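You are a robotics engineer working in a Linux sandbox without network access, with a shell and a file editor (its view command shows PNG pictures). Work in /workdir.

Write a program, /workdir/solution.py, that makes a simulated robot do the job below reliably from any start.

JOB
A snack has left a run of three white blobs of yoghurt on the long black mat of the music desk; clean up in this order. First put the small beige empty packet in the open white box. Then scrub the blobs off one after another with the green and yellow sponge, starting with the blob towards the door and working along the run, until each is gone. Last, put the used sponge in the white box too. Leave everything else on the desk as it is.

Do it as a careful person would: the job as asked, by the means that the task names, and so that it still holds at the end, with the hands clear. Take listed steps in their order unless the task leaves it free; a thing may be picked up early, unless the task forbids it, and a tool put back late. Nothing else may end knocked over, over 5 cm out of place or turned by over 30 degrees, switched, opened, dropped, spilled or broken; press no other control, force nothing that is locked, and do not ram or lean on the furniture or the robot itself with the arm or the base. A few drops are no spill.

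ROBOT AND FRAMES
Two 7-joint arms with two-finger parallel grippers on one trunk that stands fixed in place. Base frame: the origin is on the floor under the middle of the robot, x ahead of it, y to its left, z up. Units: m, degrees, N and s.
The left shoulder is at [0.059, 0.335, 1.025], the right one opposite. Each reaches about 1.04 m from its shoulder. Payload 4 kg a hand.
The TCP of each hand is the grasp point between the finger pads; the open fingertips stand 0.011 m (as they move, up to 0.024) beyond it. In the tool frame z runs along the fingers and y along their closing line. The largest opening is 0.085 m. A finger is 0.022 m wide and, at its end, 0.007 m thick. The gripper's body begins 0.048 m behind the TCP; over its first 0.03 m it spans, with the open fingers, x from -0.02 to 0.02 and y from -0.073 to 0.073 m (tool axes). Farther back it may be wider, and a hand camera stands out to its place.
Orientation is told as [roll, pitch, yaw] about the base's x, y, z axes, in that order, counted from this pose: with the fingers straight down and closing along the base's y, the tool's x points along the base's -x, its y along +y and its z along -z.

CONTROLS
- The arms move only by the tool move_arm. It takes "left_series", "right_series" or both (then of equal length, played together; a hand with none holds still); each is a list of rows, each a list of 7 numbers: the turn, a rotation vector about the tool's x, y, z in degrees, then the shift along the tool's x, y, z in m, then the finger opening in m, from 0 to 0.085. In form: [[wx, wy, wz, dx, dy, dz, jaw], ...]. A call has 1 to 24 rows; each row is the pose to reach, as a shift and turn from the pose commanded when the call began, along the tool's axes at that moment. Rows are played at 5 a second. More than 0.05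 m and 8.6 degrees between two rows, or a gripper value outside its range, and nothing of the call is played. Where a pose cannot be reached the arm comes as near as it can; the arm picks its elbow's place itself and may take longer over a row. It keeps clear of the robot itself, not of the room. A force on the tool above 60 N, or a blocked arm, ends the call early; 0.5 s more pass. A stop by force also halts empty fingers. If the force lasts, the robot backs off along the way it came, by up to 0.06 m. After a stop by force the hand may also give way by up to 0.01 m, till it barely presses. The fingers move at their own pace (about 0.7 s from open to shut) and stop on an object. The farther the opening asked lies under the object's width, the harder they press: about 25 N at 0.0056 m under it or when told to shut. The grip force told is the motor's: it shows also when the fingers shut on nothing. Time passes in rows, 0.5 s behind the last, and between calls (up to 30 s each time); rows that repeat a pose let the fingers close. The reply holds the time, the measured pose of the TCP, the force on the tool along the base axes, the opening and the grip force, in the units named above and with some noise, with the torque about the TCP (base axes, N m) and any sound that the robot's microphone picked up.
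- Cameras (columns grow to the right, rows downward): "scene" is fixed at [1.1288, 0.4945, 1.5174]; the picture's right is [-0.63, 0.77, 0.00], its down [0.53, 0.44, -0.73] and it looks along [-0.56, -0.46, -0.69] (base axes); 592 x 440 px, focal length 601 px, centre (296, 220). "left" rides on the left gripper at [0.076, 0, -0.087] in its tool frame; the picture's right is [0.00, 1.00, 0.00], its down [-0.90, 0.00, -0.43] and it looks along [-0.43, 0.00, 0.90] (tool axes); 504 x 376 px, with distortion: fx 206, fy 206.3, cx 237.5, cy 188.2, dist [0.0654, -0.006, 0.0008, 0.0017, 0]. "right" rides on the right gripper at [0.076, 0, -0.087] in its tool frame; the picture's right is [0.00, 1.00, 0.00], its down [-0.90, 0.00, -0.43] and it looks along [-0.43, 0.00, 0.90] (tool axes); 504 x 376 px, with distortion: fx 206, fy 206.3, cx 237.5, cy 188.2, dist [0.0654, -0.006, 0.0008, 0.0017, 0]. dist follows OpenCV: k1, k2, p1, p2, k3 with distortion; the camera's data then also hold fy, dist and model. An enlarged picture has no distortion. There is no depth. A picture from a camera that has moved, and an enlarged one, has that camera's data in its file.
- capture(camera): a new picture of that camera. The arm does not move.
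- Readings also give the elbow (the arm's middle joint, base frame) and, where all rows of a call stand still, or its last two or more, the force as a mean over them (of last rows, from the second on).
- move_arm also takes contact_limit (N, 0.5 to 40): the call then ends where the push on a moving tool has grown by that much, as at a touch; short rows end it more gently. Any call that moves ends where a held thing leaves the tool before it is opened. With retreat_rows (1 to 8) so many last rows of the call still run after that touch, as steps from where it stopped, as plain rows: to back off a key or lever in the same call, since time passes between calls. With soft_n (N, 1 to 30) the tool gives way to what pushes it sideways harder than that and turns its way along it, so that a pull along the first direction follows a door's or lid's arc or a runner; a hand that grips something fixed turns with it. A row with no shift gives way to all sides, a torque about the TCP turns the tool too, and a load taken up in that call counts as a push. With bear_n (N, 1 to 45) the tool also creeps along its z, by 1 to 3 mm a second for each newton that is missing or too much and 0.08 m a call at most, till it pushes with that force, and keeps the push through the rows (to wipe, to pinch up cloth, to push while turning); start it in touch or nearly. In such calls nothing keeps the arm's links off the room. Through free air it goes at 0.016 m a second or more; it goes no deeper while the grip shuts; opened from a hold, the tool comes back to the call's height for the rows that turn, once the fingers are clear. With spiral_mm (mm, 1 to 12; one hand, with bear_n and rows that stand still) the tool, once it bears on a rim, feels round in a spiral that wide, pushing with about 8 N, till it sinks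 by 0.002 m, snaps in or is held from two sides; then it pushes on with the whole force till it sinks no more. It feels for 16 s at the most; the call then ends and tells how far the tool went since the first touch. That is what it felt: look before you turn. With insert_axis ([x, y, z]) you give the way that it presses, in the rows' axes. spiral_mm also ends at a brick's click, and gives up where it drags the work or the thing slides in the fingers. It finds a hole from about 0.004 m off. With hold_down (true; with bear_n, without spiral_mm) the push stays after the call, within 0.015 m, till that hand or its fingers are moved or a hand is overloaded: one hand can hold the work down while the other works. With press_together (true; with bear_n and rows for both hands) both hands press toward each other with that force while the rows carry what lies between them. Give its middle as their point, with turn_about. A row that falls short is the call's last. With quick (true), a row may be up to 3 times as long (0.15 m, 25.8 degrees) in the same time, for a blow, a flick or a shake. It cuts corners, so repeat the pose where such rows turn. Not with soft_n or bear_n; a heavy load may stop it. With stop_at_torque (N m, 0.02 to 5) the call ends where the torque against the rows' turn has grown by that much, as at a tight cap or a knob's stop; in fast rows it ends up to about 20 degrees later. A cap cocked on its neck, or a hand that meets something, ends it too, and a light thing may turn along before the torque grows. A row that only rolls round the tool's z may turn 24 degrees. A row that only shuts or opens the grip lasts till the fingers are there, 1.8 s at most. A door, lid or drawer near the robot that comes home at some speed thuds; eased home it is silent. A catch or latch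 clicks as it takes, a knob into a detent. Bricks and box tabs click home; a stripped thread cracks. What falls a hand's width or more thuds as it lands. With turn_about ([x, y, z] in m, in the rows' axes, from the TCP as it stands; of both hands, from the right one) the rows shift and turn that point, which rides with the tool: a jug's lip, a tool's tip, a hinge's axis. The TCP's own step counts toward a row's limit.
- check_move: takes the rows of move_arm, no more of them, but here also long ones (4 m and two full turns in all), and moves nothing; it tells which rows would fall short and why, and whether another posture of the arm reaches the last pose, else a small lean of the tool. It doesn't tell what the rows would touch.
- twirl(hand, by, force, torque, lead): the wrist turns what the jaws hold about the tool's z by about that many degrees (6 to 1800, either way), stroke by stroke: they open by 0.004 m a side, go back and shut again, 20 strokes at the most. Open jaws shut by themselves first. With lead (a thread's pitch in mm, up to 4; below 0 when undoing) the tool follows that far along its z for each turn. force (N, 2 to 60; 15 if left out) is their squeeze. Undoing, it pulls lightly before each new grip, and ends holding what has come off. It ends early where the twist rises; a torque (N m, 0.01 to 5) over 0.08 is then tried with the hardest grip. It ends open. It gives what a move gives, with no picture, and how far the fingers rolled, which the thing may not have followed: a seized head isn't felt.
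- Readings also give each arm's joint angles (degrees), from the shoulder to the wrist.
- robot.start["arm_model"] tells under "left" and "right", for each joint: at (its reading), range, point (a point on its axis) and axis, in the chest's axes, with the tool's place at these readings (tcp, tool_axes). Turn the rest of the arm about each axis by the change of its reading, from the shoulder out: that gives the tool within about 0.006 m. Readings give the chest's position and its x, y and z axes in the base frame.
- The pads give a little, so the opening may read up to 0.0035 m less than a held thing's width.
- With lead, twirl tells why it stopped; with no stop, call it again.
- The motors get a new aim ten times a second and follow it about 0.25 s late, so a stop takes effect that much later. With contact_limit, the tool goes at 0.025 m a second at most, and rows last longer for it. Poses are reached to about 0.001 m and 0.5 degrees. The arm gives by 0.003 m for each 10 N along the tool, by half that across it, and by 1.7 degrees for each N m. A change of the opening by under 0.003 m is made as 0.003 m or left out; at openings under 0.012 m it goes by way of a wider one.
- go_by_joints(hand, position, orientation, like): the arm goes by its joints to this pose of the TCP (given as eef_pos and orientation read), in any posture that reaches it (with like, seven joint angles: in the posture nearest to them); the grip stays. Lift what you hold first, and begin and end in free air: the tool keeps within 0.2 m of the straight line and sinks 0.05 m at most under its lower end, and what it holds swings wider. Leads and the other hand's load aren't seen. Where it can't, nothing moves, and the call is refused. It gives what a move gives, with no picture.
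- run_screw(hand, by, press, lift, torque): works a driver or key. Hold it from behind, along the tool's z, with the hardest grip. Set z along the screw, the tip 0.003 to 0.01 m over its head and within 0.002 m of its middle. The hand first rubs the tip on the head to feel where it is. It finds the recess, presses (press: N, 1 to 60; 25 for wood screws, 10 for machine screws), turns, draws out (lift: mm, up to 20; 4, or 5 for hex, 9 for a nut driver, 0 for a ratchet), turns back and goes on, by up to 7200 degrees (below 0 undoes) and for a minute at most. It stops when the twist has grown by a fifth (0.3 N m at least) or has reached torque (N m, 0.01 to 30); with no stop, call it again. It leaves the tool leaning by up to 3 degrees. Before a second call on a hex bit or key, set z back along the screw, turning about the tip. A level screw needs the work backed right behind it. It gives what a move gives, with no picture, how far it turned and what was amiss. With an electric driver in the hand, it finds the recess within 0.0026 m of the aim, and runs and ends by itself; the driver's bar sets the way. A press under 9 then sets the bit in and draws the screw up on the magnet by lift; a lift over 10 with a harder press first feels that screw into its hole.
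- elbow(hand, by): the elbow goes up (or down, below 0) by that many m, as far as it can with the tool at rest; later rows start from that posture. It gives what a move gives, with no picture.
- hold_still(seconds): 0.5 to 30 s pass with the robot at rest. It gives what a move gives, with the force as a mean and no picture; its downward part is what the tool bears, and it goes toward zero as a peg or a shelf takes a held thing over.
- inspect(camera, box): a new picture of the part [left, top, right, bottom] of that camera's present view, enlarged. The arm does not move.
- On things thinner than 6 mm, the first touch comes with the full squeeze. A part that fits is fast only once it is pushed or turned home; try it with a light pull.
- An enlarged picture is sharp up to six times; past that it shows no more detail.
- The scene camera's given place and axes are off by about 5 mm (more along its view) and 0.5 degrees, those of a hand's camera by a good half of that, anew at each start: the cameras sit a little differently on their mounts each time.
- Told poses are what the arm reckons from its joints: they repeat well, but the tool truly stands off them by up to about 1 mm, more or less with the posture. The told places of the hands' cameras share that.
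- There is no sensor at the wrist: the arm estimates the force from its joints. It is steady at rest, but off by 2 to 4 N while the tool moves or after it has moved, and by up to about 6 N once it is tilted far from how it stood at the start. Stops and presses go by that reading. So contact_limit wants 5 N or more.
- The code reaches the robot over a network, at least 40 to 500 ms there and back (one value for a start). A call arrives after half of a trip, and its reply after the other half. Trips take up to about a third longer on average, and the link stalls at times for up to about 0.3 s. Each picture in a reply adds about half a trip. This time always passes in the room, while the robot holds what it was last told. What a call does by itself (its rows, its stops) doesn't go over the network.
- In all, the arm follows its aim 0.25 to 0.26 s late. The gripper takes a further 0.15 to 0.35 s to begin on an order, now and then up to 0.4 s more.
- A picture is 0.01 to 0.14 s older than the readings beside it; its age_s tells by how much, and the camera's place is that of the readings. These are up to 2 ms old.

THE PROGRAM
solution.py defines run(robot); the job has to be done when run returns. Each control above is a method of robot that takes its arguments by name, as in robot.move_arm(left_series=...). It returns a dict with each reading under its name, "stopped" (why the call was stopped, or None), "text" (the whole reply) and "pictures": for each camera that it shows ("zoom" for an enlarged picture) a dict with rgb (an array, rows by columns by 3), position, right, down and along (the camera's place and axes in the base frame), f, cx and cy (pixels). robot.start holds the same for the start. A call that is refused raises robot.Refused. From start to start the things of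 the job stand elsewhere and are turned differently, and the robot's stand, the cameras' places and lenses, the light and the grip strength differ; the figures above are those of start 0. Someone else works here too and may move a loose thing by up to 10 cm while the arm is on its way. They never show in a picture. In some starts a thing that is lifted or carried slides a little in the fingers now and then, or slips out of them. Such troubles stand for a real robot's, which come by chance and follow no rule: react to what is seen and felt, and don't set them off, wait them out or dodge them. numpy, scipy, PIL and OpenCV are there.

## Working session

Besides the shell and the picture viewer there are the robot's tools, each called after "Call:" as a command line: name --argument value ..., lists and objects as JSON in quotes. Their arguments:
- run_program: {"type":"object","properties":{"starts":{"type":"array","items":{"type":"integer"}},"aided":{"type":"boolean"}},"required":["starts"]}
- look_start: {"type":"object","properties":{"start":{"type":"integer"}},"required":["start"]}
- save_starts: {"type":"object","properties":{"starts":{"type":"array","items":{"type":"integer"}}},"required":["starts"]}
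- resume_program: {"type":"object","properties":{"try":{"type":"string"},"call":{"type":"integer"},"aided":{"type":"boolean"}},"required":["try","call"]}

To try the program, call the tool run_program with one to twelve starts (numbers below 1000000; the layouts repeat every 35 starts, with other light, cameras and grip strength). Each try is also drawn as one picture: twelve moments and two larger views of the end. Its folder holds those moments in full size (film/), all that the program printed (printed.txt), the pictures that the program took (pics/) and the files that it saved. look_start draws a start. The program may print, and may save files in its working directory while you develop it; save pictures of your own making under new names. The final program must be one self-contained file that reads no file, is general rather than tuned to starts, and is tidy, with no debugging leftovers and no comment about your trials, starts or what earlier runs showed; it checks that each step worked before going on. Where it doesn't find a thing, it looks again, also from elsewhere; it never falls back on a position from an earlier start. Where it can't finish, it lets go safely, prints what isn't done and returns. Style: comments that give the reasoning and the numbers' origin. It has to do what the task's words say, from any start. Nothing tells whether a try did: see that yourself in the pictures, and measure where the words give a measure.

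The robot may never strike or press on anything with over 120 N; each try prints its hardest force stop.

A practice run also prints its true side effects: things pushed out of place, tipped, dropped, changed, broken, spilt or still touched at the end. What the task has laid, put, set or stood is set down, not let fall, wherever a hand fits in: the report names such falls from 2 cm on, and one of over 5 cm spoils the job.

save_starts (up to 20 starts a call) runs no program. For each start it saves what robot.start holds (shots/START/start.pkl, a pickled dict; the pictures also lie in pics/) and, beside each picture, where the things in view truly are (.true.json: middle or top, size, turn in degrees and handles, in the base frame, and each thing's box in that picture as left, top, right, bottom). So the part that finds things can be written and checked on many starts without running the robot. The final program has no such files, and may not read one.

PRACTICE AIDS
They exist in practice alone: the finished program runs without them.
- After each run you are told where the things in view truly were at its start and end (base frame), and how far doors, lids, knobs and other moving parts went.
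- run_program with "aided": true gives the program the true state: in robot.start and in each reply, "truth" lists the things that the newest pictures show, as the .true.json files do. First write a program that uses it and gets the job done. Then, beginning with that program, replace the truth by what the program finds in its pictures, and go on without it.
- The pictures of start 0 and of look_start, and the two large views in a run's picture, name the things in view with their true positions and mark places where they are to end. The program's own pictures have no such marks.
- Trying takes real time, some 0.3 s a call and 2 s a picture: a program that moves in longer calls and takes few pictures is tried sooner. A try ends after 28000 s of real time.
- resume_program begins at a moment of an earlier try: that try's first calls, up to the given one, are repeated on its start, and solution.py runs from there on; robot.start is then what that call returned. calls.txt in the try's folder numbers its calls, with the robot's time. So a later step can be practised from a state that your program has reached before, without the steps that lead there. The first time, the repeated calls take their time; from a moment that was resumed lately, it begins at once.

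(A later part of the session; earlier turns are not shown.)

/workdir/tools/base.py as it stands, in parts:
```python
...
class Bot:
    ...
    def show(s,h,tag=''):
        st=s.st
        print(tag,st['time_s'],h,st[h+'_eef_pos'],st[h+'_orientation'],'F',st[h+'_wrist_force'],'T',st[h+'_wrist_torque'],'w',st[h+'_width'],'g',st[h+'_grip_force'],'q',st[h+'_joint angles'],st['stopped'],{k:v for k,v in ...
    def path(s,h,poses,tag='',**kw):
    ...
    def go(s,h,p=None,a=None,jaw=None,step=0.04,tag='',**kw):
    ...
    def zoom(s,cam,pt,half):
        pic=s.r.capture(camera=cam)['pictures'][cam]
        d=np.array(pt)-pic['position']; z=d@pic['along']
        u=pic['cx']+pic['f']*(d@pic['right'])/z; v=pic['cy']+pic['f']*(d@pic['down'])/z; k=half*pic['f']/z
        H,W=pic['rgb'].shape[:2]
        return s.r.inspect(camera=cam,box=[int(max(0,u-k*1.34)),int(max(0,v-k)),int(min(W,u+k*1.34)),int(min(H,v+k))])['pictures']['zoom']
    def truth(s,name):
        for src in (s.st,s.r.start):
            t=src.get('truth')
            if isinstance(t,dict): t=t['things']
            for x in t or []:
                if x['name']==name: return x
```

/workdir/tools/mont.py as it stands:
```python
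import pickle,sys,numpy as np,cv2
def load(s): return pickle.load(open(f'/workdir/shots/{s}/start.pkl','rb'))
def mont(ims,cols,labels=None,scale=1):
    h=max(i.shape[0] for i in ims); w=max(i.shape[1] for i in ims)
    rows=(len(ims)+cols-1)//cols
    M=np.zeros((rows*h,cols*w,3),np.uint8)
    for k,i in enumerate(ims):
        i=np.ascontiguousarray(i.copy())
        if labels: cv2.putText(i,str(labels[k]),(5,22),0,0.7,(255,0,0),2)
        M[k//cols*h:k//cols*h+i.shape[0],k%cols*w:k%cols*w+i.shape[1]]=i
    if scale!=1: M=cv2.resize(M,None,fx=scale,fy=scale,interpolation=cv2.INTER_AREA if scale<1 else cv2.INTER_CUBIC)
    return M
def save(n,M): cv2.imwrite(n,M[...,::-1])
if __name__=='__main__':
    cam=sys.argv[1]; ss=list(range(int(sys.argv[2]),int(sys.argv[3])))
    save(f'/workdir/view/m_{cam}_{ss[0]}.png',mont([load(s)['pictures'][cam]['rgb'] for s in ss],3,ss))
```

Call:
run_program --starts '[0]' --aided true

```text
start 0: the program ran to its end; ended at 19 s after 30 calls; force stops 0; side effects: none; picture: runs/005_start0/film.png
truly, at the start (base frame, m): empty packet middle [0.783, -0.176, 0.761], turned 13.0 degrees; storage box middle [0.719, 0.316, 0.778], turned 142.0 degrees; sponge middle [0.765, 0.01, 0.769]; cooler power button middle [0.363, 0.439, 0.76], slid to -0.0 (shut 0.0, open 0.001); cooler speed button middle [0.331, 0.468, 0.76], slid to -0.0 (shut 0.0, open 0.001); desk mat middle [0.744, -0.006, 0.751], turned -90.0 degrees; cooler cool button middle [0.3, 0.498, 0.76], slid to -0.0 (shut 0.0, open 0.001)
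truly, at the end (base frame, m): empty packet middle [0.783, -0.176, 0.761], turned 13.0 degrees; storage box middle [0.719, 0.316, 0.778], turned 142.0 degrees; sponge middle [0.765, 0.01, 0.769]; desk mat middle [0.744, -0.006, 0.751], turned -90.0 degrees; microphone middle [0.944, 0.216, 0.945], turned to 0.0 degrees (shut 0.0, open 60.0); low f piano key middle [0.921, 0.107, 0.793], turned to -0.0 degrees (shut 0.0, open 3.0); low g piano key middle [0.92, 0.082, 0.793], turned to -0.0 degrees (shut 0.0, open 3.0); short adapter cable middle [0.826, -0.051, 0.757], turned -90.0 degrees; low e piano key middle [0.922, 0.126, 0.793], turned to -0.0 degrees (shut 0.0, open 3.0); low a piano key middle [0.92, 0.057, 0.793], turned to -0.0 degrees (shut 0.0, open 3.0); low d piano key middle [0.923, 0.151, 0.793], turned to -0.0 degrees (shut 0.0, open 3.0); microphone mute button middle [0.963, 0.228, 0.985], slid to -0.0 (shut 0.0, open 0.002); low b piano key middle [0.92, 0.032, 0.793], turned to -0.0 degrees (shut 0.0, open 3.0); low c piano key middle [0.923, 0.177, 0.793], turned to -0.0 degrees (shut 0.0, open 3.0); lowest b piano key middle [0.923, 0.195, 0.793], turned to -0.0 degrees (shut 0.0, open 3.0); medium c piano key middle [0.92, 0.013, 0.793], turned to -0.0 degrees (shut 0.0, open 3.0)
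truly, parts that move: cooler power button slides from 0 (shut) to 1 (open) mm: -0 at the start, -0 to -0 on the way, -0 at the end; cooler speed button slides from 0 (shut) to 1 (open) mm: -0 at the start, -0 to -0 on the way, -0 at the end; cooler cool button slides from 0 (shut) to 1 (open) mm: -0 at the start, -0 to -0 on the way, -0 at the end; microphone turns from 0 (shut) to 60 (open) degrees: 0 at the start, 0 to 0 on the way, 0 at the end; low f piano key turns from 0 (shut) to 3 (open) degrees: -0 at the start, -0 to -0 on the way, -0 at the end; low g piano key turns from 0 (shut) to 3 (open) degrees: -0 at the start, -0 to -0 on the way, -0 at the end; low e piano key turns from 0 (shut) to 3 (open) degrees: -0 at the start, -0 to -0 on the way, -0 at the end; low a piano key turns from 0 (shut) to 3 (open) degrees: -0 at the start, -0 to -0 on the way, -0 at the end
n', 'centre': [0.331, 0.468, 0.76], 'handles': [[0.331, 0.468, 0.762]], 'moves': 'slides', 'axis': [0.0, 0.0, -1.0], 'now': -0.0, 'shut_open': [0.0, 0.001]}, {'name': 'desk mat', 'centre': [0.744, -0.006, 0.751], 'size': [0.893, 0.254, 0.003], 'yaw': -90.0, 'tilt': 0, 'foot_top_z': [0.75, 0.753]}, {'name': 'cooler cool button', 'centre': [0.3, 0.498, 0.76], 'handles': [[0.3, 0.498, 0.762]], 'moves': 'slides', 'axis': [0.0, 0.0, -1.0], 'now': -0.0, 'shut_open': [0.0, 0.001]}]
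 2.7 right [0.4505, -0.4492, 1.0997] [0.0, -0.1, 0.0] F [0.6, 1.3, -1.6] T [-0.27, -0.02, 0.04] w 0.0851 g 0.1 q [-59.8, 24.6, -66.4, 80.2, 22.4, 89.4, 175.2] None {}
[0.67984 0.12626 0.967  ]
 5.7 left [0.6592, 0.1096, 0.9806] [-0.2, -46.5, 39.7] F [-2.3, -1.1, 1.8] T [-0.18, 0.04, -0.26] w 0.0851 g 0.0 q [35.6, 42.3, -8.6, 75.4, 57.7, 67.8, 72.7] None {}
 6.5 left [0.6593, 0.1093, 0.9802] [-0.3, -46.5, 39.5] F [-2.0, -0.7, 1.4] T [-0.18, 0.02, -0.27] w 0.0851 g 0.0 q [35.6, 42.2, -8.6, 75.6, 57.9, 67.6, 72.7] None {}
 7.2 left [0.6593, 0.1093, 0.9803] [-0.3, -46.5, 39.5] F [-2.0, -0.7, 1.5] T [-0.18, 0.01, -0.26] w 0.0851 g 0.1 q [35.6, 42.2, -8.6, 75.6, 57.8, 67.6, 72.7] None {}
 8.6 left [0.6593, 0.1093, 0.9802] [-0.3, -46.5, 39.5] F [-2.1, -0.8, 1.4] T [-0.17, 0.02, -0.27] w 0.0651 g 0.0 q [35.6, 42.2, -8.6, 75.6, 57.8, 67.6, 72.7] None {}
 9.4 left [0.6593, 0.1093, 0.9802] [-0.3, -46.5, 39.5] F [-1.9, -0.8, 1.4] T [-0.16, 0.01, -0.26] w 0.0651 g 0.1 q [35.6, 42.2, -8.6, 75.6, 57.8, 67.6, 72.7] None {}
 10.8 left [0.6593, 0.1093, 0.9802] [-0.3, -46.5, 39.5] F [-2.0, -0.7, 1.5] T [-0.19, 0.01, -0.28] w 0.0451 g 0.1 q [35.6, 42.2, -8.6, 75.6, 57.8, 67.6, 72.7] None {}
 11.6 left [0.6593, 0.1093, 0.9802] [-0.3, -46.5, 39.5] F [-2.0, -0.7, 1.4] T [-0.18, 0.01, -0.27] w 0.0451 g 0.1 q [35.6, 42.2, -8.6, 75.6, 57.8, 67.6, 72.7] None {}
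 13.2 left [0.6593, 0.1093, 0.9802] [-0.3, -46.5, 39.5] F [-2.0, -0.7, 1.4] T [-0.18, 0.03, -0.26] w 0.0 g 18.1 q [35.6, 42.2, -8.6, 75.6, 57.8, 67.6, 72.7] None {}
 13.9 left [0.6593, 0.1093, 0.9802] [-0.3, -46.5, 39.5] F [-1.9, -0.7, 1.5] T [-0.2, 0.03, -0.29] w 0.0 g 18.2 q [35.6, 42.2, -8.6, 75.6, 57.8, 67.6, 72.7] None {}
 16.1 left [0.6599, 0.1091, 0.9805] [-46.3, 0.3, 129.5] F [-2.4, -0.2, 0.5] T [-0.2, -0.1, -0.35] w 0.0455 g 0.0 q [65.9, 49.1, 51.1, 76.8, 9.6, 50.4, 12.7] None {}
 18.4 left [0.6602, 0.1096, 0.9799] [0.2, 46.6, -140.4] F [-0.7, -0.7, 1.2] T [-0.15, 0.12, -0.27] w 0.0455 g 0.0 q [72.9, 58.7, 73.0, 77.2, -16.9, 51.6, -58.5] None {}
```

```bash
cd /workdir; python3 - <<'E'
import sys,glob,cv2
sys.path.insert(0,'tools')
from mont import *
fs=sorted(glob.glob('runs/005_start0/pics/*zoom.png'))
save('view/a.png',mont([cv2.imread(f)[...,::-1] for f in fs],3,[f.split('/')[-1] for f in fs]))
E
```

```text
(no output)
```

View /workdir/view/a.png

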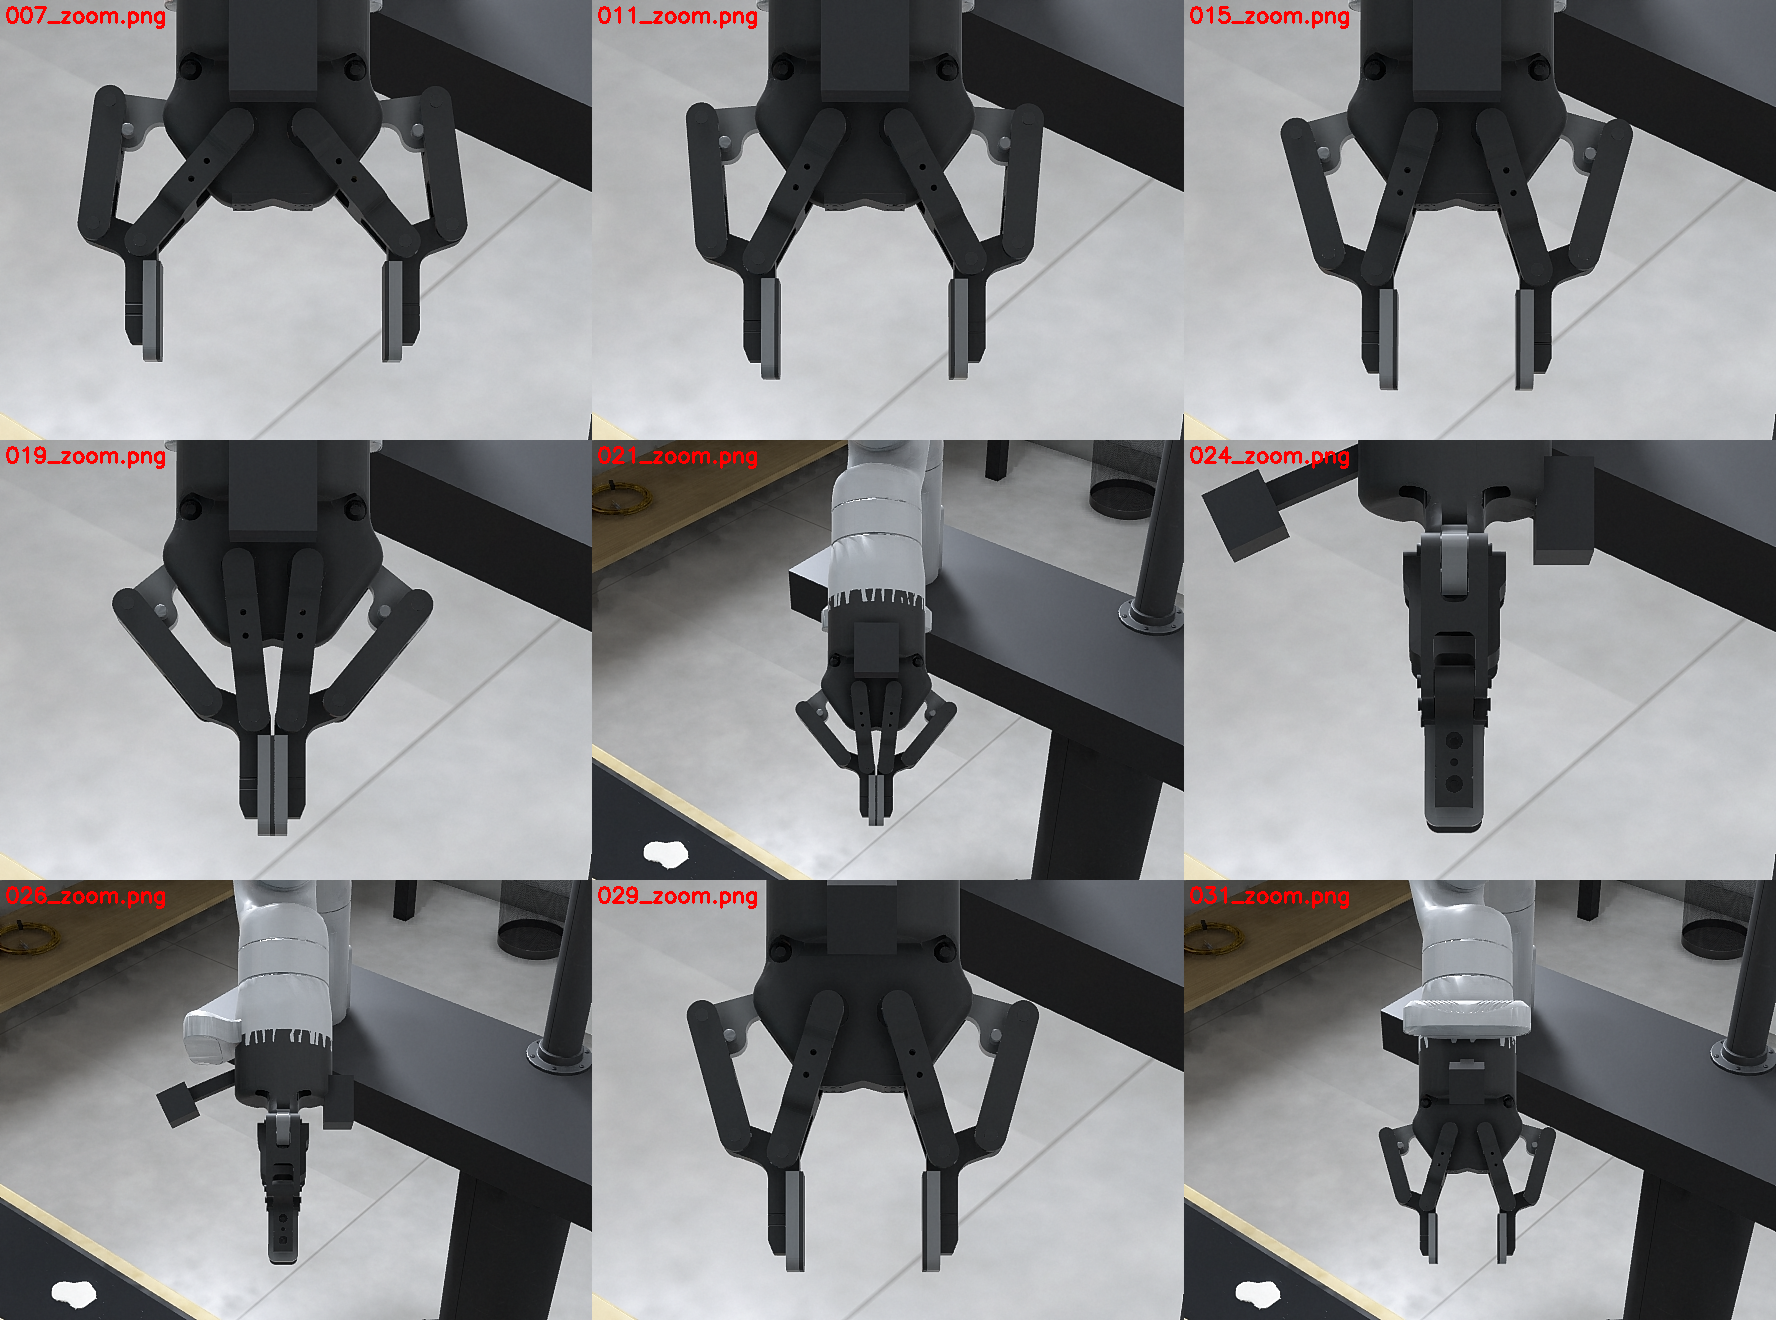

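```bash
cd /workdir; cat > tools/geo.py <<'E'
import numpy as np, cv2
def project(pic,P):
    d=np.asarray(P,float)-pic['position']
    z=d@pic['along']; x=(d@pic['right'])/z; y=(d@pic['down'])/z
    if 'dist' in pic:
        k1,k2,p1,p2,k3=pic['dist']; r=x*x+y*y; g=1+r*(k1+r*(k2+r*k3))
        x,y=x*g+2*p1*x*y+p2*(r+2*x*x),y*g+p1*(r+2*y*y)+2*p2*x*y
    return np.stack([pic['cx']+pic['f']*x,pic['cy']+pic.get('fy',pic['f'])*y],-1)
def ortho(pic,z,x0=0.5,x1=1.0,y0=-0.6,y1=0.6,res=0.001):
    X,Y=np.meshgrid(np.arange(x1,x0,-res),np.arange(y1,y0,-res),indexing='ij')
    uv=project(pic,np.stack([X,Y,np.full_like(X,z)],-1)).astype(np.float32)-0.5
    return cv2.remap(pic['rgb'],uv[...,0],uv[...,1],cv2.INTER_LINEAR)
def loadpic(f):
    import json
    p=json.load(open(f.replace('.png','.json'))); p={k:(np.array(v) if isinstance(v,list) else v) for k,v in p.items()}
    p['rgb']=np.ascontiguousarray(cv2.imread(f)[...,::-1]); return p
E
python3 - <<'E'
import sys,json
sys.path.insert(0,'tools')
from mont import *; from geo import *
from scipy import ndimage as ni
ims=[]
for s in range(35):
    d=load(s); T={t['name']:t for t in json.load(open(f'shots/{s}/pics/000_scene.true.json'))['things']}
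    off=np.array(T['sponge']['centre'][:2])-[0.765,0.01]
    o=ortho(d['pictures']['scene'],0.754,0.6+off[0],0.73+off[0],-0.2+off[1],0.1+off[1])[:130,:300]
    m=o.min(-1)>170; L,n=ni.label(m); out=[]
    for k in range(1,n+1):
        i,j=np.nonzero(L==k)
        if 300<len(i)<2000: out.append((round(0.1-j.mean()/1000,3),round(0.73-i.mean()/1000,3),len(i),int(np.ptp(j)),int(np.ptp(i))))
    print(s,[tuple(map(float,x)) for x in sorted(out)]); ims.append(o)
save('view/a.png',mont(ims,5,list(range(35))))
E
```

```text
0 [(-0.165, 0.682, 1339.0, 47.0, 38.0), (-0.075, 0.682, 1320.0, 47.0, 38.0), (0.015, 0.681, 1313.0, 47.0, 37.0)]
1 [(-0.164, 0.656, 1341.0, 48.0, 38.0), (-0.152, 0.602, 306.0, 99.0, 4.0), (-0.147, 0.725, 519.0, 63.0, 15.0), (-0.074, 0.657, 1317.0, 47.0, 37.0), (0.017, 0.658, 1321.0, 47.0, 37.0)]
2 [(-0.161, 0.669, 1301.0, 47.0, 37.0), (-0.071, 0.669, 1289.0, 47.0, 37.0), (0.018, 0.669, 1298.0, 47.0, 38.0)]
3 [(-0.159, 0.668, 1325.0, 48.0, 38.0), (-0.068, 0.668, 1297.0, 47.0, 38.0), (0.023, 0.668, 1310.0, 48.0, 37.0)]
4 [(-0.146, 0.677, 1316.0, 47.0, 38.0), (-0.057, 0.676, 1302.0, 47.0, 38.0), (0.032, 0.675, 1296.0, 46.0, 38.0)]
5 [(-0.169, 0.671, 1428.0, 49.0, 39.0), (-0.078, 0.671, 1404.0, 50.0, 39.0), (0.013, 0.67, 1417.0, 49.0, 40.0)]
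6 [(-0.163, 0.667, 1325.0, 47.0, 39.0), (-0.073, 0.668, 1315.0, 47.0, 38.0), (0.016, 0.668, 1308.0, 46.0, 37.0)]
7 [(-0.159, 0.671, 1353.0, 48.0, 37.0), (-0.069, 0.671, 1347.0, 48.0, 37.0), (0.021, 0.672, 1339.0, 49.0, 36.0)]
8 [(-0.152, 0.681, 1269.0, 47.0, 37.0), (-0.063, 0.682, 1256.0, 45.0, 36.0), (0.025, 0.682, 1272.0, 46.0, 37.0)]
9 [(-0.166, 0.674, 1267.0, 46.0, 37.0), (-0.077, 0.674, 1268.0, 46.0, 38.0), (0.012, 0.674, 1250.0, 47.0, 37.0)]
10 [(-0.158, 0.677, 1318.0, 49.0, 37.0), (-0.067, 0.677, 1313.0, 48.0, 37.0), (0.024, 0.677, 1302.0, 48.0, 37.0)]
11 [(-0.171, 0.674, 1331.0, 48.0, 38.0), (-0.081, 0.673, 1316.0, 48.0, 37.0), (-0.08, 0.604, 749.0, 166.0, 6.0), (0.01, 0.673, 1322.0, 47.0, 38.0)]
12 [(-0.157, 0.658, 1352.0, 47.0, 38.0), (-0.068, 0.658, 1333.0, 48.0, 39.0), (0.022, 0.658, 1307.0, 47.0, 38.0)]
13 [(-0.167, 0.666, 1305.0, 47.0, 37.0), (-0.078, 0.667, 1297.0, 47.0, 37.0), (0.011, 0.668, 1310.0, 47.0, 37.0)]
14 [(-0.159, 0.661, 1287.0, 46.0, 38.0), (-0.07, 0.661, 1288.0, 47.0, 38.0), (0.019, 0.661, 1275.0, 47.0, 38.0)]
15 [(-0.177, 0.662, 1293.0, 44.0, 37.0), (-0.089, 0.662, 1307.0, 48.0, 37.0), (0.0, 0.662, 1273.0, 48.0, 37.0)]
16 [(-0.174, 0.617, 366.0, 69.0, 14.0), (-0.156, 0.674, 1291.0, 47.0, 38.0), (-0.097, 0.614, 589.0, 61.0, 14.0), (-0.067, 0.674, 1269.0, 46.0, 37.0), (-0.009, 0.604, 797.0, 127.0, 16.0), (0.022, 0.673, 1282.0, 46.0, 37.0)]
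17 [(-0.157, 0.675, 1364.0, 48.0, 38.0), (-0.068, 0.674, 1345.0, 48.0, 38.0), (0.021, 0.673, 1344.0, 48.0, 38.0)]
18 [(-0.155, 0.674, 1279.0, 46.0, 38.0), (-0.066, 0.674, 1250.0, 46.0, 37.0), (0.024, 0.673, 1222.0, 46.0, 37.0)]
19 [(-0.158, 0.663, 1308.0, 48.0, 38.0), (-0.068, 0.663, 1264.0, 47.0, 37.0), (0.021, 0.663, 1259.0, 46.0, 38.0)]
20 [(-0.17, 0.665, 1398.0, 48.0, 39.0), (-0.079, 0.665, 1349.0, 48.0, 38.0), (0.012, 0.665, 1333.0, 47.0, 38.0)]
21 [(-0.162, 0.664, 1359.0, 49.0, 38.0), (-0.072, 0.664, 1350.0, 48.0, 38.0), (0.018, 0.664, 1338.0, 49.0, 38.0)]
22 [(-0.159, 0.673, 1332.0, 48.0, 38.0), (-0.068, 0.674, 1331.0, 49.0, 38.0), (0.023, 0.674, 1320.0, 49.0, 37.0)]
23 [(-0.157, 0.67, 1236.0, 46.0, 37.0), (-0.068, 0.671, 1243.0, 46.0, 37.0), (0.022, 0.671, 1243.0, 46.0, 37.0)]
24 [(-0.159, 0.664, 1347.0, 48.0, 38.0), (-0.067, 0.664, 1344.0, 49.0, 38.0), (0.024, 0.663, 1338.0, 49.0, 37.0)]
25 [(-0.153, 0.666, 1296.0, 47.0, 37.0), (-0.063, 0.667, 1280.0, 47.0, 37.0), (0.027, 0.667, 1237.0, 47.0, 36.0)]
26 [(-0.163, 0.669, 1366.0, 49.0, 39.0), (-0.073, 0.669, 1361.0, 48.0, 38.0), (0.018, 0.668, 1331.0, 47.0, 37.0)]
27 [(-0.17, 0.673, 1355.0, 48.0, 38.0), (-0.08, 0.673, 1360.0, 48.0, 38.0), (0.011, 0.672, 1345.0, 49.0, 39.0)]
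28 [(-0.157, 0.673, 1303.0, 48.0, 37.0), (-0.067, 0.674, 1298.0, 47.0, 37.0), (0.023, 0.675, 1283.0, 47.0, 37.0)]
29 [(-0.164, 0.681, 1273.0, 47.0, 38.0), (-0.075, 0.68, 1251.0, 46.0, 37.0), (0.014, 0.68, 1249.0, 47.0, 36.0)]
30 [(-0.145, 0.685, 1224.0, 46.0, 37.0), (-0.057, 0.684, 1219.0, 46.0, 36.0), (0.012, 0.606, 905.0, 90.0, 12.0), (0.03, 0.683, 1223.0, 46.0, 37.0)]
31 [(-0.165, 0.674, 1323.0, 48.0, 39.0), (-0.097, 0.603, 647.0, 175.0, 6.0), (-0.075, 0.674, 1302.0, 47.0, 37.0), (0.015, 0.674, 1271.0, 47.0, 37.0), (0.044, 0.603, 559.0, 116.0, 5.0)]
32 [(-0.161, 0.675, 1352.0, 47.0, 39.0), (-0.072, 0.675, 1342.0, 48.0, 38.0), (0.018, 0.674, 1355.0, 48.0, 38.0)]
33 [(-0.158, 0.664, 1347.0, 49.0, 39.0), (-0.067, 0.664, 1342.0, 48.0, 38.0), (0.023, 0.665, 1330.0, 48.0, 38.0)]
34 [(-0.147, 0.681, 1309.0, 48.0, 38.0), (-0.058, 0.68, 1292.0, 47.0, 37.0), (0.031, 0.68, 1262.0, 47.0, 37.0), (0.041, 0.606, 1378.0, 122.0, 13.0)]
```

View /workdir/view/a.png

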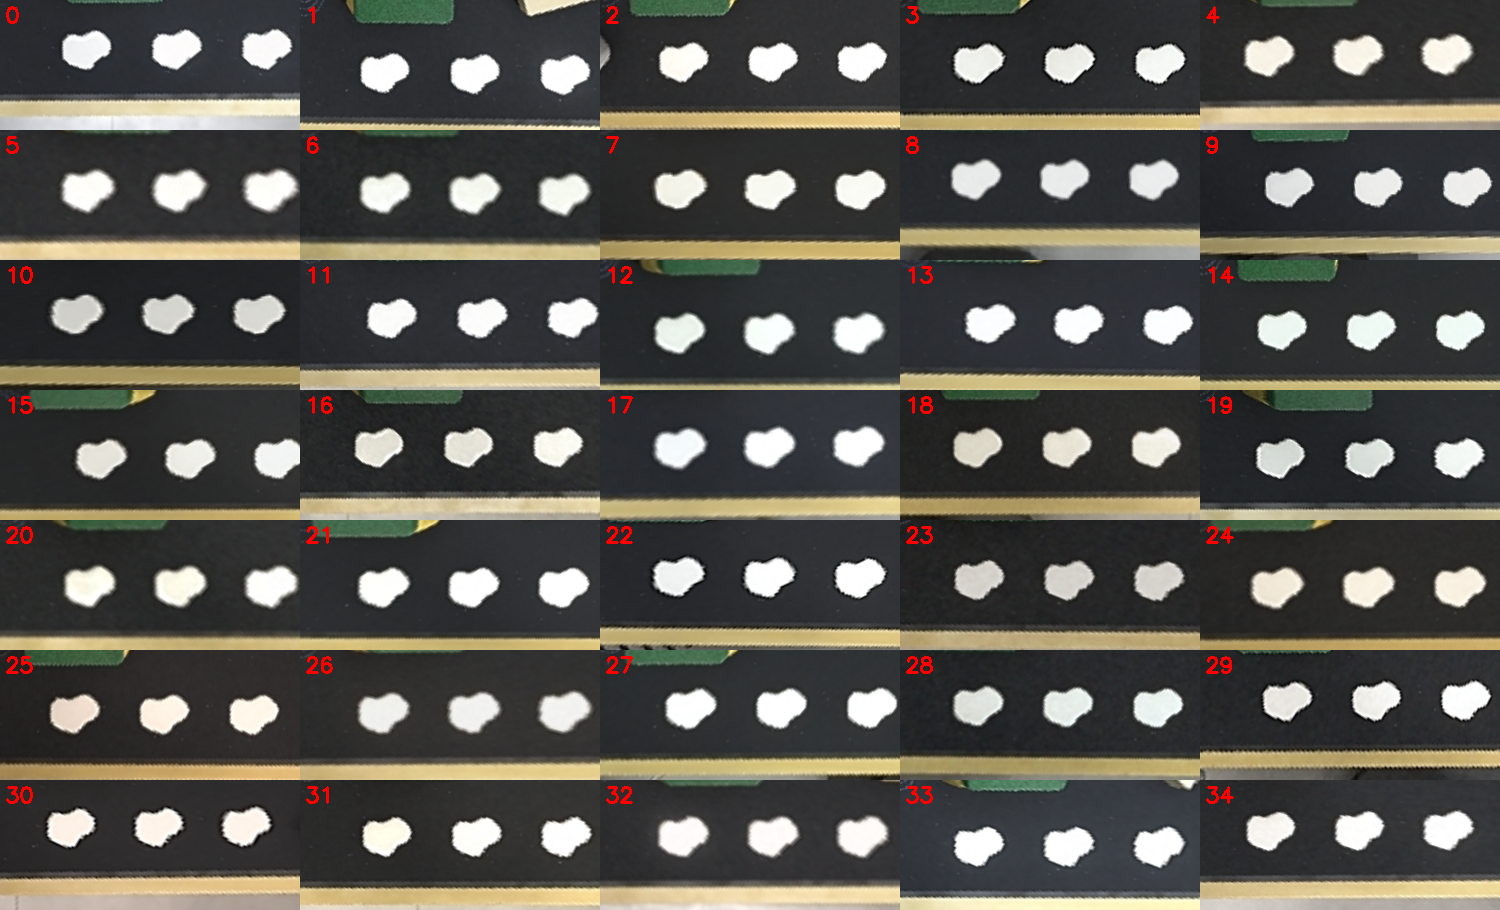

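```bash
cd /workdir; cat > /tmp/exp.py <<'E'
def run(robot):
    b=Bot(robot); h='left'
    b.go('right',[0.42,-0.42,1.05])
    S=np.array(b.truth('sponge')['centre'])
    b.go(h,[0.62,0.1,0.98],[90,30,0])
    b.go(h,[S[0]-0.01,S[1],0.90],[90,30,0])
    robot.capture(camera=h); b.zoom(h,S,0.07)
    b.go(h,[S[0],S[1],0.82],[90,30,0])
    robot.capture(camera=h)
    b.go(h,[S[0],S[1],0.785],[90,30,0],step=0.01)
    b.zoom('scene',S,0.07)
    for j in (0.062,0.058,0.055,0.05,0.045,0.04,0.0):
        b.go(h,jaw=j); b.st=robot.hold_still(seconds=0.5); b.show(h,f'jaw {j}')
    b.zoom('scene',S,0.07); robot.capture(camera=h)
    b.go(h,[S[0],S[1],0.82],step=0.01)
    print(b.truth('sponge'))
    b.zoom('scene',S+[0,0,0.03],0.07); robot.capture(camera=h)
    B=np.array([0.67,-0.16,0.753])
    b.go(h,[B[0],B[1],0.82],[170,30,0])
    b.zoom('scene',B+[0,0,0.03],0.09); robot.capture(camera=h)
    b.go(h,[B[0],B[1],0.79],step=0.01)
    for z in np.arange(0.788,0.775,-0.002):
        b.go(h,[B[0],B[1],z]); b.st=robot.hold_still(seconds=0.5); b.show(h,f'z {z}')
        if b.st[h+'_wrist_force'][2]>12: break
    b.zoom('scene',B+[0,0,0.02],0.09); robot.capture(camera=h)
    b.go(h,[B[0],B[1],0.79],step=0.01)
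    b.go(h,[B[0],B[1]-0.09,0.81])
    b.zoom('scene',B,0.09); robot.capture(camera=h)
E
cat tools/base.py /tmp/exp.py > solution.py
cat > tools/zm.py <<'E'
import sys,glob,cv2
sys.path.insert(0,'/workdir/tools')
from mont import *
d=sorted(glob.glob(f'/workdir/runs/{sys.argv[1]}*'))[0]
pat=sys.argv[2] if len(sys.argv)>2 else ''
fs=[f for f in sorted(glob.glob(d+f'/pics/*{pat}*.png')) if '/000_' not in f]
if len(sys.argv)>3: fs=eval('fs['+sys.argv[3]+']')
cols=3 if len(fs)<=9 else 4
save('/workdir/view/a.png',mont([cv2.imread(f)[...,::-1] for f in fs],cols,[f.split('/')[-1] for f in fs],1 if cols==3 else 0.75))
print(len(fs))
E
```

```text
(no output)
```

Call:
run_program --starts '[0]' --aided true

```text
start 0: the program ran to its end; ended at 43 s after 49 calls; force stops 0; side effects: sponge is still touched; picture: runs/006_start0/film.png
truly, at the start (base frame, m): empty packet middle [0.783, -0.176, 0.761], turned 13.0 degrees; storage box middle [0.719, 0.316, 0.778], turned 142.0 degrees; sponge middle [0.765, 0.01, 0.769]; cooler power button middle [0.363, 0.439, 0.76], slid to -0.0 (shut 0.0, open 0.001); cooler speed button middle [0.331, 0.468, 0.76], slid to -0.0 (shut 0.0, open 0.001); desk mat middle [0.744, -0.006, 0.751], turned -90.0 degrees; cooler cool button middle [0.3, 0.498, 0.76], slid to -0.0 (shut 0.0, open 0.001)
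truly, at the end (base frame, m): empty packet middle [0.783, -0.176, 0.761], turned 13.0 degrees; storage box middle [0.719, 0.316, 0.778], turned 142.0 degrees; sponge middle [0.679, -0.221, 0.77]; high g piano key middle [0.915, -0.245, 0.794], turned to -0.0 degrees (shut 0.0, open 3.0); high a piano key middle [0.914, -0.27, 0.794], turned to -0.0 degrees (shut 0.0, open 3.0); high f piano key middle [0.915, -0.22, 0.794], turned to -0.0 degrees (shut 0.0, open 3.0); high b piano key middle [0.914, -0.294, 0.794], turned to -0.0 degrees (shut 0.0, open 3.0); high e piano key middle [0.917, -0.201, 0.794], turned to -0.0 degrees (shut 0.0, open 3.0); desk mat middle [0.744, -0.006, 0.751], turned -90.0 degrees; highest c piano key middle [0.915, -0.313, 0.794], turned to -0.0 degrees (shut 0.0, open 3.0); high d piano key middle [0.917, -0.176, 0.794], turned to -0.0 degrees (shut 0.0, open 3.0); guitar pick middle [0.838, -0.435, 0.753], turned -60.0 degrees; short adapter cable middle [0.826, -0.051, 0.757], turned -90.0 degrees; highest d piano key middle [0.915, -0.339, 0.794], turned to -0.0 degrees (shut 0.0, open 3.0); high c piano key middle [0.917, -0.15, 0.794], turned to -0.0 degrees (shut 0.0, open 3.0); phone middle [0.741, -0.494, 0.755], turned -91.0 degrees
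truly, parts that move: cooler power button slides from 0 (shut) to 1 (open) mm: -0 at the start, -0 to -0 on the way, -0 at the end; cooler speed button slides from 0 (shut) to 1 (open) mm: -0 at the start, -0 to -0 on the way, -0 at the end; cooler cool button slides from 0 (shut) to 1 (open) mm: -0 at the start, -0 to -0 on the way, -0 at the end; microphone turns from 0 (shut) to 60 (open) degrees: 0 at the start, 0 to 0 on the way, 0 at the end; low g piano key turns from 0 (shut) to 3 (open) degrees: -0 at the start, -0 to -0 on the way, -0 at the end; low f piano key turns from 0 (shut) to 3 (open) degrees: -0 at the start, -0 to -0 on the way, -0 at the end; low a piano key turns from 0 (shut) to 3 (open) degrees: -0 at the start, -0 to -0 on the way, -0 at the end; low e piano key turns from 0 (shut) to 3 (open) degrees: -0 at the start, -0 to -0 on the way, -0 at the end
[-0.7, -1.4, 4.9] T [0.39, 0.09, 0.22] w 0.0448 g 7.1 q [10.4, 79.7, -18.4, 20.3, -11.6, 73.6, 79.9] None {}
 24.9 left [0.7659, 0.0098, 0.7878] [0.2, 30.0, 90.1] F [0.5, -0.1, 6.2] T [0.29, 0.23, 0.21] w 0.0416 g 8.0 q [10.7, 80.7, -18.3, 17.7, -11.5, 75.5, 79.5] None {}
jaw 0.04 26.0 left [0.7657, 0.0105, 0.7885] [-0.2, 30.2, 90.1] F [-2.1, -0.2, 5.9] T [0.28, -0.18, 0.4] w 0.0413 g 7.4 q [10.4, 79.9, -18.5, 19.7, -11.6, 74.1, 79.8] None {}
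 27.8 left [0.7668, 0.0102, 0.7928] [-0.4, 30.2, 89.9] F [-1.7, -2.4, 9.0] T [0.34, -0.05, 0.23] w 0.0189 g 22.2 q [10.5, 80.0, -18.4, 18.6, -11.6, 74.9, 79.7] None {}
jaw 0.0 28.8 left [0.7669, 0.0099, 0.7929] [-0.4, 30.2, 89.9] F [-1.6, -2.5, 9.1] T [0.35, -0.07, 0.24] w 0.0189 g 21.8 q [10.6, 80.0, -18.4, 18.5, -11.6, 74.9, 79.7] None {}
 30.9 left [0.7625, 0.0094, 0.8118] [0.1, 29.8, 90.1] F [-0.1, -2.0, 0.0] T [0.25, 0.09, 0.27] w 0.0063 g 15.2 q [10.7, 78.2, -18.3, 19.1, -11.4, 76.4, 78.5] None {}
{'name': 'sponge', 'centre': [0.765, 0.005, 0.778], 'corners': [[0.799, -0.031, 0.775], [0.798, 0.042, 0.769], [0.732, 0.041, 0.766], [0.733, -0.034, 0.776]], 'top_z': 0.802}
 34.8 left [0.6703, -0.1597, 0.82] [0.3, 30.4, 169.9] F [-0.4, -2.5, 3.7] T [0.27, 0.21, 0.12] w 0.0049 g 12.2 q [59.2, 63.9, 35.9, 56.9, -21.4, 39.7, -25.1] None {}
 36.3 left [0.6692, -0.1642, 0.7954] [0.7, 30.8, 169.9] F [-1.8, -5.0, 7.7] T [-0.08, 0.09, 0.12] w 0.0049 g 13.2 q [59.2, 65.9, 35.1, 57.5, -21.8, 36.7, -25.4] None {}
 37.1 left [0.6701, -0.1627, 0.7925] [0.8, 30.9, 169.8] F [-1.2, -6.0, 11.6] T [-0.12, 0.23, -0.01] w 0.0049 g 12.2 q [59.0, 65.9, 34.7, 58.0, -21.9, 35.8, -25.0] None {}
z 0.788 38.1 left [0.6702, -0.162, 0.7916] [0.8, 30.9, 169.8] F [-1.6, -6.6, 10.6] T [-0.04, 0.06, 0.07] w 0.0049 g 12.6 q [58.9, 65.9, 34.7, 58.0, -21.9, 35.9, -25.0] None {}
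 38.9 left [0.6704, -0.1607, 0.7894] [0.9, 31.1, 169.8] F [-2.7, -5.7, 14.9] T [-0.25, 0.0, 0.02] w 0.0049 g 12.3 q [58.9, 65.9, 34.5, 58.8, -22.0, 34.8, -24.7] None {}
z 0.786 40.0 left [0.6705, -0.1603, 0.7893] [0.9, 31.1, 169.8] F [-2.7, -5.5, 14.9] T [-0.23, -0.01, 0.04] w 0.0049 g 12.2 q [58.9, 65.9, 34.5, 58.9, -22.0, 34.8, -24.7] None {}
 41.1 left [0.6704, -0.1597, 0.7905] [0.8, 31.0, 169.8] F [-1.4, -6.8, 10.6] T [-0.05, -0.03, 0.02] w 0.0049 g 12.1 q [58.9, 65.7, 34.5, 58.8, -21.9, 35.1, -24.7] None {}
 42.2 left [0.673, -0.2398, 0.7986] [-0.4, 30.1, 169.9] F [-1.5, -0.3, 2.4] T [0.26, -0.06, 0.04] w 0.0053 g 13.2 q [57.6, 76.3, 38.6, 28.9, -19.9, 55.6, -36.7] None {}
```

```bash
cd /workdir; cut -c1-230 runs/006_start0/printed.txt | head -24; python3 tools/zm.py 006 zoom; cp view/a.png view/b.png; python3 tools/zm.py 006 left
```

```text
 2.3 right [0.4196, -0.4201, 1.05] [0.1, -0.1, 0.0] F [-0.9, 0.5, -0.6] T [-0.15, -0.2, 0.0] w 0.0851 g 0.1 q [-62.6, 19.2, -64.7, 94.4, 17.6, 77.7, 175.4] None {}
 6.3 left [0.6205, 0.1007, 0.9792] [0.4, 30.0, 90.4] F [-0.8, -2.4, 0.4] T [0.38, 0.05, 0.13] w 0.0851 g 0.1 q [-4.0, 41.9, -22.9, 68.4, -15.5, 66.1, 82.8] None {}
 8.0 left [0.7549, 0.0093, 0.9006] [0.1, 30.1, 90.0] F [-1.1, -0.4, 0.1] T [-0.03, -0.08, 0.35] w 0.0851 g 0.0 q [11.4, 73.2, -18.2, 14.3, -11.5, 85.1, 74.6] None {}
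 9.6 left [0.7646, 0.0103, 0.8194] [0.1, 30.1, 90.1] F [0.4, -2.0, 0.2] T [0.45, 0.22, 0.25] w 0.0851 g 0.1 q [10.8, 78.5, -18.3, 17.0, -11.6, 78.0, 78.3] None {}
 11.2 left [0.7648, 0.0099, 0.7853] [0.1, 30.1, 90.1] F [0.0, -1.0, 0.8] T [0.29, 0.15, 0.28] w 0.0851 g 0.0 q [10.5, 80.3, -18.4, 19.2, -11.6, 74.4, 79.9] None {}
 12.8 left [0.7646, 0.0101, 0.786] [0.0, 30.1, 90.0] F [-0.1, -1.2, 2.7] T [0.44, 0.08, 0.24] w 0.0612 g 2.3 q [10.5, 80.3, -18.4, 19.2, -11.6, 74.4, 79.8] None {}
jaw 0.062 13.9 left [0.7646, 0.0102, 0.7855] [0.1, 30.1, 90.0] F [0.0, -1.5, 3.4] T [0.45, 0.1, 0.23] w 0.0612 g 2.1 q [10.5, 80.3, -18.4, 19.2, -11.6, 74.4, 79.9] None {}
 14.9 left [0.7648, 0.0105, 0.7857] [0.0, 30.1, 90.0] F [-1.4, -0.2, 4.7] T [0.31, -0.04, 0.32] w 0.0577 g 3.6 q [10.5, 80.3, -18.4, 19.3, -11.6, 74.4, 79.9] None {}
jaw 0.058 15.9 left [0.7648, 0.0104, 0.7857] [0.0, 30.1, 90.0] F [-1.3, -0.3, 4.6] T [0.32, -0.04, 0.31] w 0.0577 g 3.7 q [10.5, 80.3, -18.4, 19.3, -11.6, 74.3, 79.9] None {}
 17.4 left [0.7649, 0.0103, 0.7859] [0.2, 29.9, 90.2] F [0.3, -1.0, 4.4] T [0.33, 0.15, 0.24] w 0.0567 g 3.6 q [10.7, 80.5, -18.3, 18.5, -11.5, 74.9, 79.5] None {}
jaw 0.055 18.5 left [0.7644, 0.0103, 0.7862] [0.1, 29.9, 90.1] F [0.1, -2.0, 2.3] T [0.34, 0.07, 0.16] w 0.056 g 4.3 q [10.6, 80.2, -18.3, 19.2, -11.5, 74.5, 79.7] None {}
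 19.8 left [0.7649, 0.0102, 0.7864] [-0.2, 30.0, 90.0] F [-0.7, -0.7, 3.5] T [0.22, 0.09, 0.27] w 0.0539 g 4.5 q [10.5, 80.0, -18.4, 19.7, -11.5, 74.0, 79.8] None {}
jaw 0.05 20.9 left [0.7653, 0.0101, 0.7866] [-0.2, 30.0, 90.0] F [-0.4, -1.1, 3.8] T [0.26, 0.14, 0.22] w 0.0497 g 5.1 q [10.5, 80.0, -18.4, 19.7, -11.5, 74.0, 79.8] None {}
 22.1 left [0.7654, 0.0102, 0.7874] [-0.3, 30.1, 90.0] F [-0.7, -1.4, 4.8] T [0.39, 0.12, 0.22] w 0.0448 g 6.5 q [10.4, 79.7, -18.4, 20.3, -11.6, 73.6, 79.9] None {}
jaw 0.045 23.1 left [0.7654, 0.0101, 0.7874] [-0.3, 30.1, 90.0] F [-0.7, -1.4, 4.9] T [0.39, 0.09, 0.22] w 0.0448 g 7.1 q [10.4, 79.7, -18.4, 20.3, -11.6, 73.6, 79.9] None {}
 24.9 left [0.7659, 0.0098, 0.7878] [0.2, 30.0, 90.1] F [0.5, -0.1, 6.2] T [0.29, 0.23, 0.21] w 0.0416 g 8.0 q [10.7, 80.7, -18.3, 17.7, -11.5, 75.5, 79.5] None {}
jaw 0.04 26.0 left [0.7657, 0.0105, 0.7885] [-0.2, 30.2, 90.1] F [-2.1, -0.2, 5.9] T [0.28, -0.18, 0.4] w 0.0413 g 7.4 q [10.4, 79.9, -18.5, 19.7, -11.6, 74.1, 79.8] None {}
 27.8 left [0.7668, 0.0102, 0.7928] [-0.4, 30.2, 89.9] F [-1.7, -2.4, 9.0] T [0.34, -0.05, 0.23] w 0.0189 g 22.2 q [10.5, 80.0, -18.4, 18.6, -11.6, 74.9, 79.7] None {}
jaw 0.0 28.8 left [0.7669, 0.0099, 0.7929] [-0.4, 30.2, 89.9] F [-1.6, -2.5, 9.1] T [0.35, -0.07, 0.24] w 0.0189 g 21.8 q [10.6, 80.0, -18.4, 18.5, -11.6, 74.9, 79.7] None {}
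 30.9 left [0.7625, 0.0094, 0.8118] [0.1, 29.8, 90.1] F [-0.1, -2.0, 0.0] T [0.25, 0.09, 0.27] w 0.0063 g 15.2 q [10.7, 78.2, -18.3, 19.1, -11.4, 76.4, 78.5] None {}
{'name': 'sponge', 'centre': [0.765, 0.005, 0.778], 'corners': [[0.799, -0.031, 0.775], [0.798, 0.042, 0.769], [0.732, 0.041, 0.766], [0.733, -0.034, 0.776]], 'top_z': 0.802}
 34.8 left [0.6703, -0.1597, 0.82] [0.3, 30.4, 169.9] F [-0.4, -2.5, 3.7] T [0.27, 0.21, 0.12] w 0.0049 g 12.2 q [59.2, 63.9, 35.9, 56.9, -21.4, 39.7, -25.1] None {}
 36.3 left [0.6692, -0.1642, 0.7954] [0.7, 30.8, 169.9] F [-1.8, -5.0, 7.7] T [-0.08, 0.09, 0.12] w 0.0049 g 13.2 q [59.2, 65.9, 35.1, 57.5, -21.8, 36.7, -25.4] None {}
 37.1 left [0.6701, -0.1627, 0.7925] [0.8, 30.9, 169.8] F [-1.2, -6.0, 11.6] T [-0.12, 0.23, -0.01] w 0.0049 g 12.2 q [59.0, 65.9, 34.7, 58.0, -21.9, 35.8, -25.0] None {}
7
8
```

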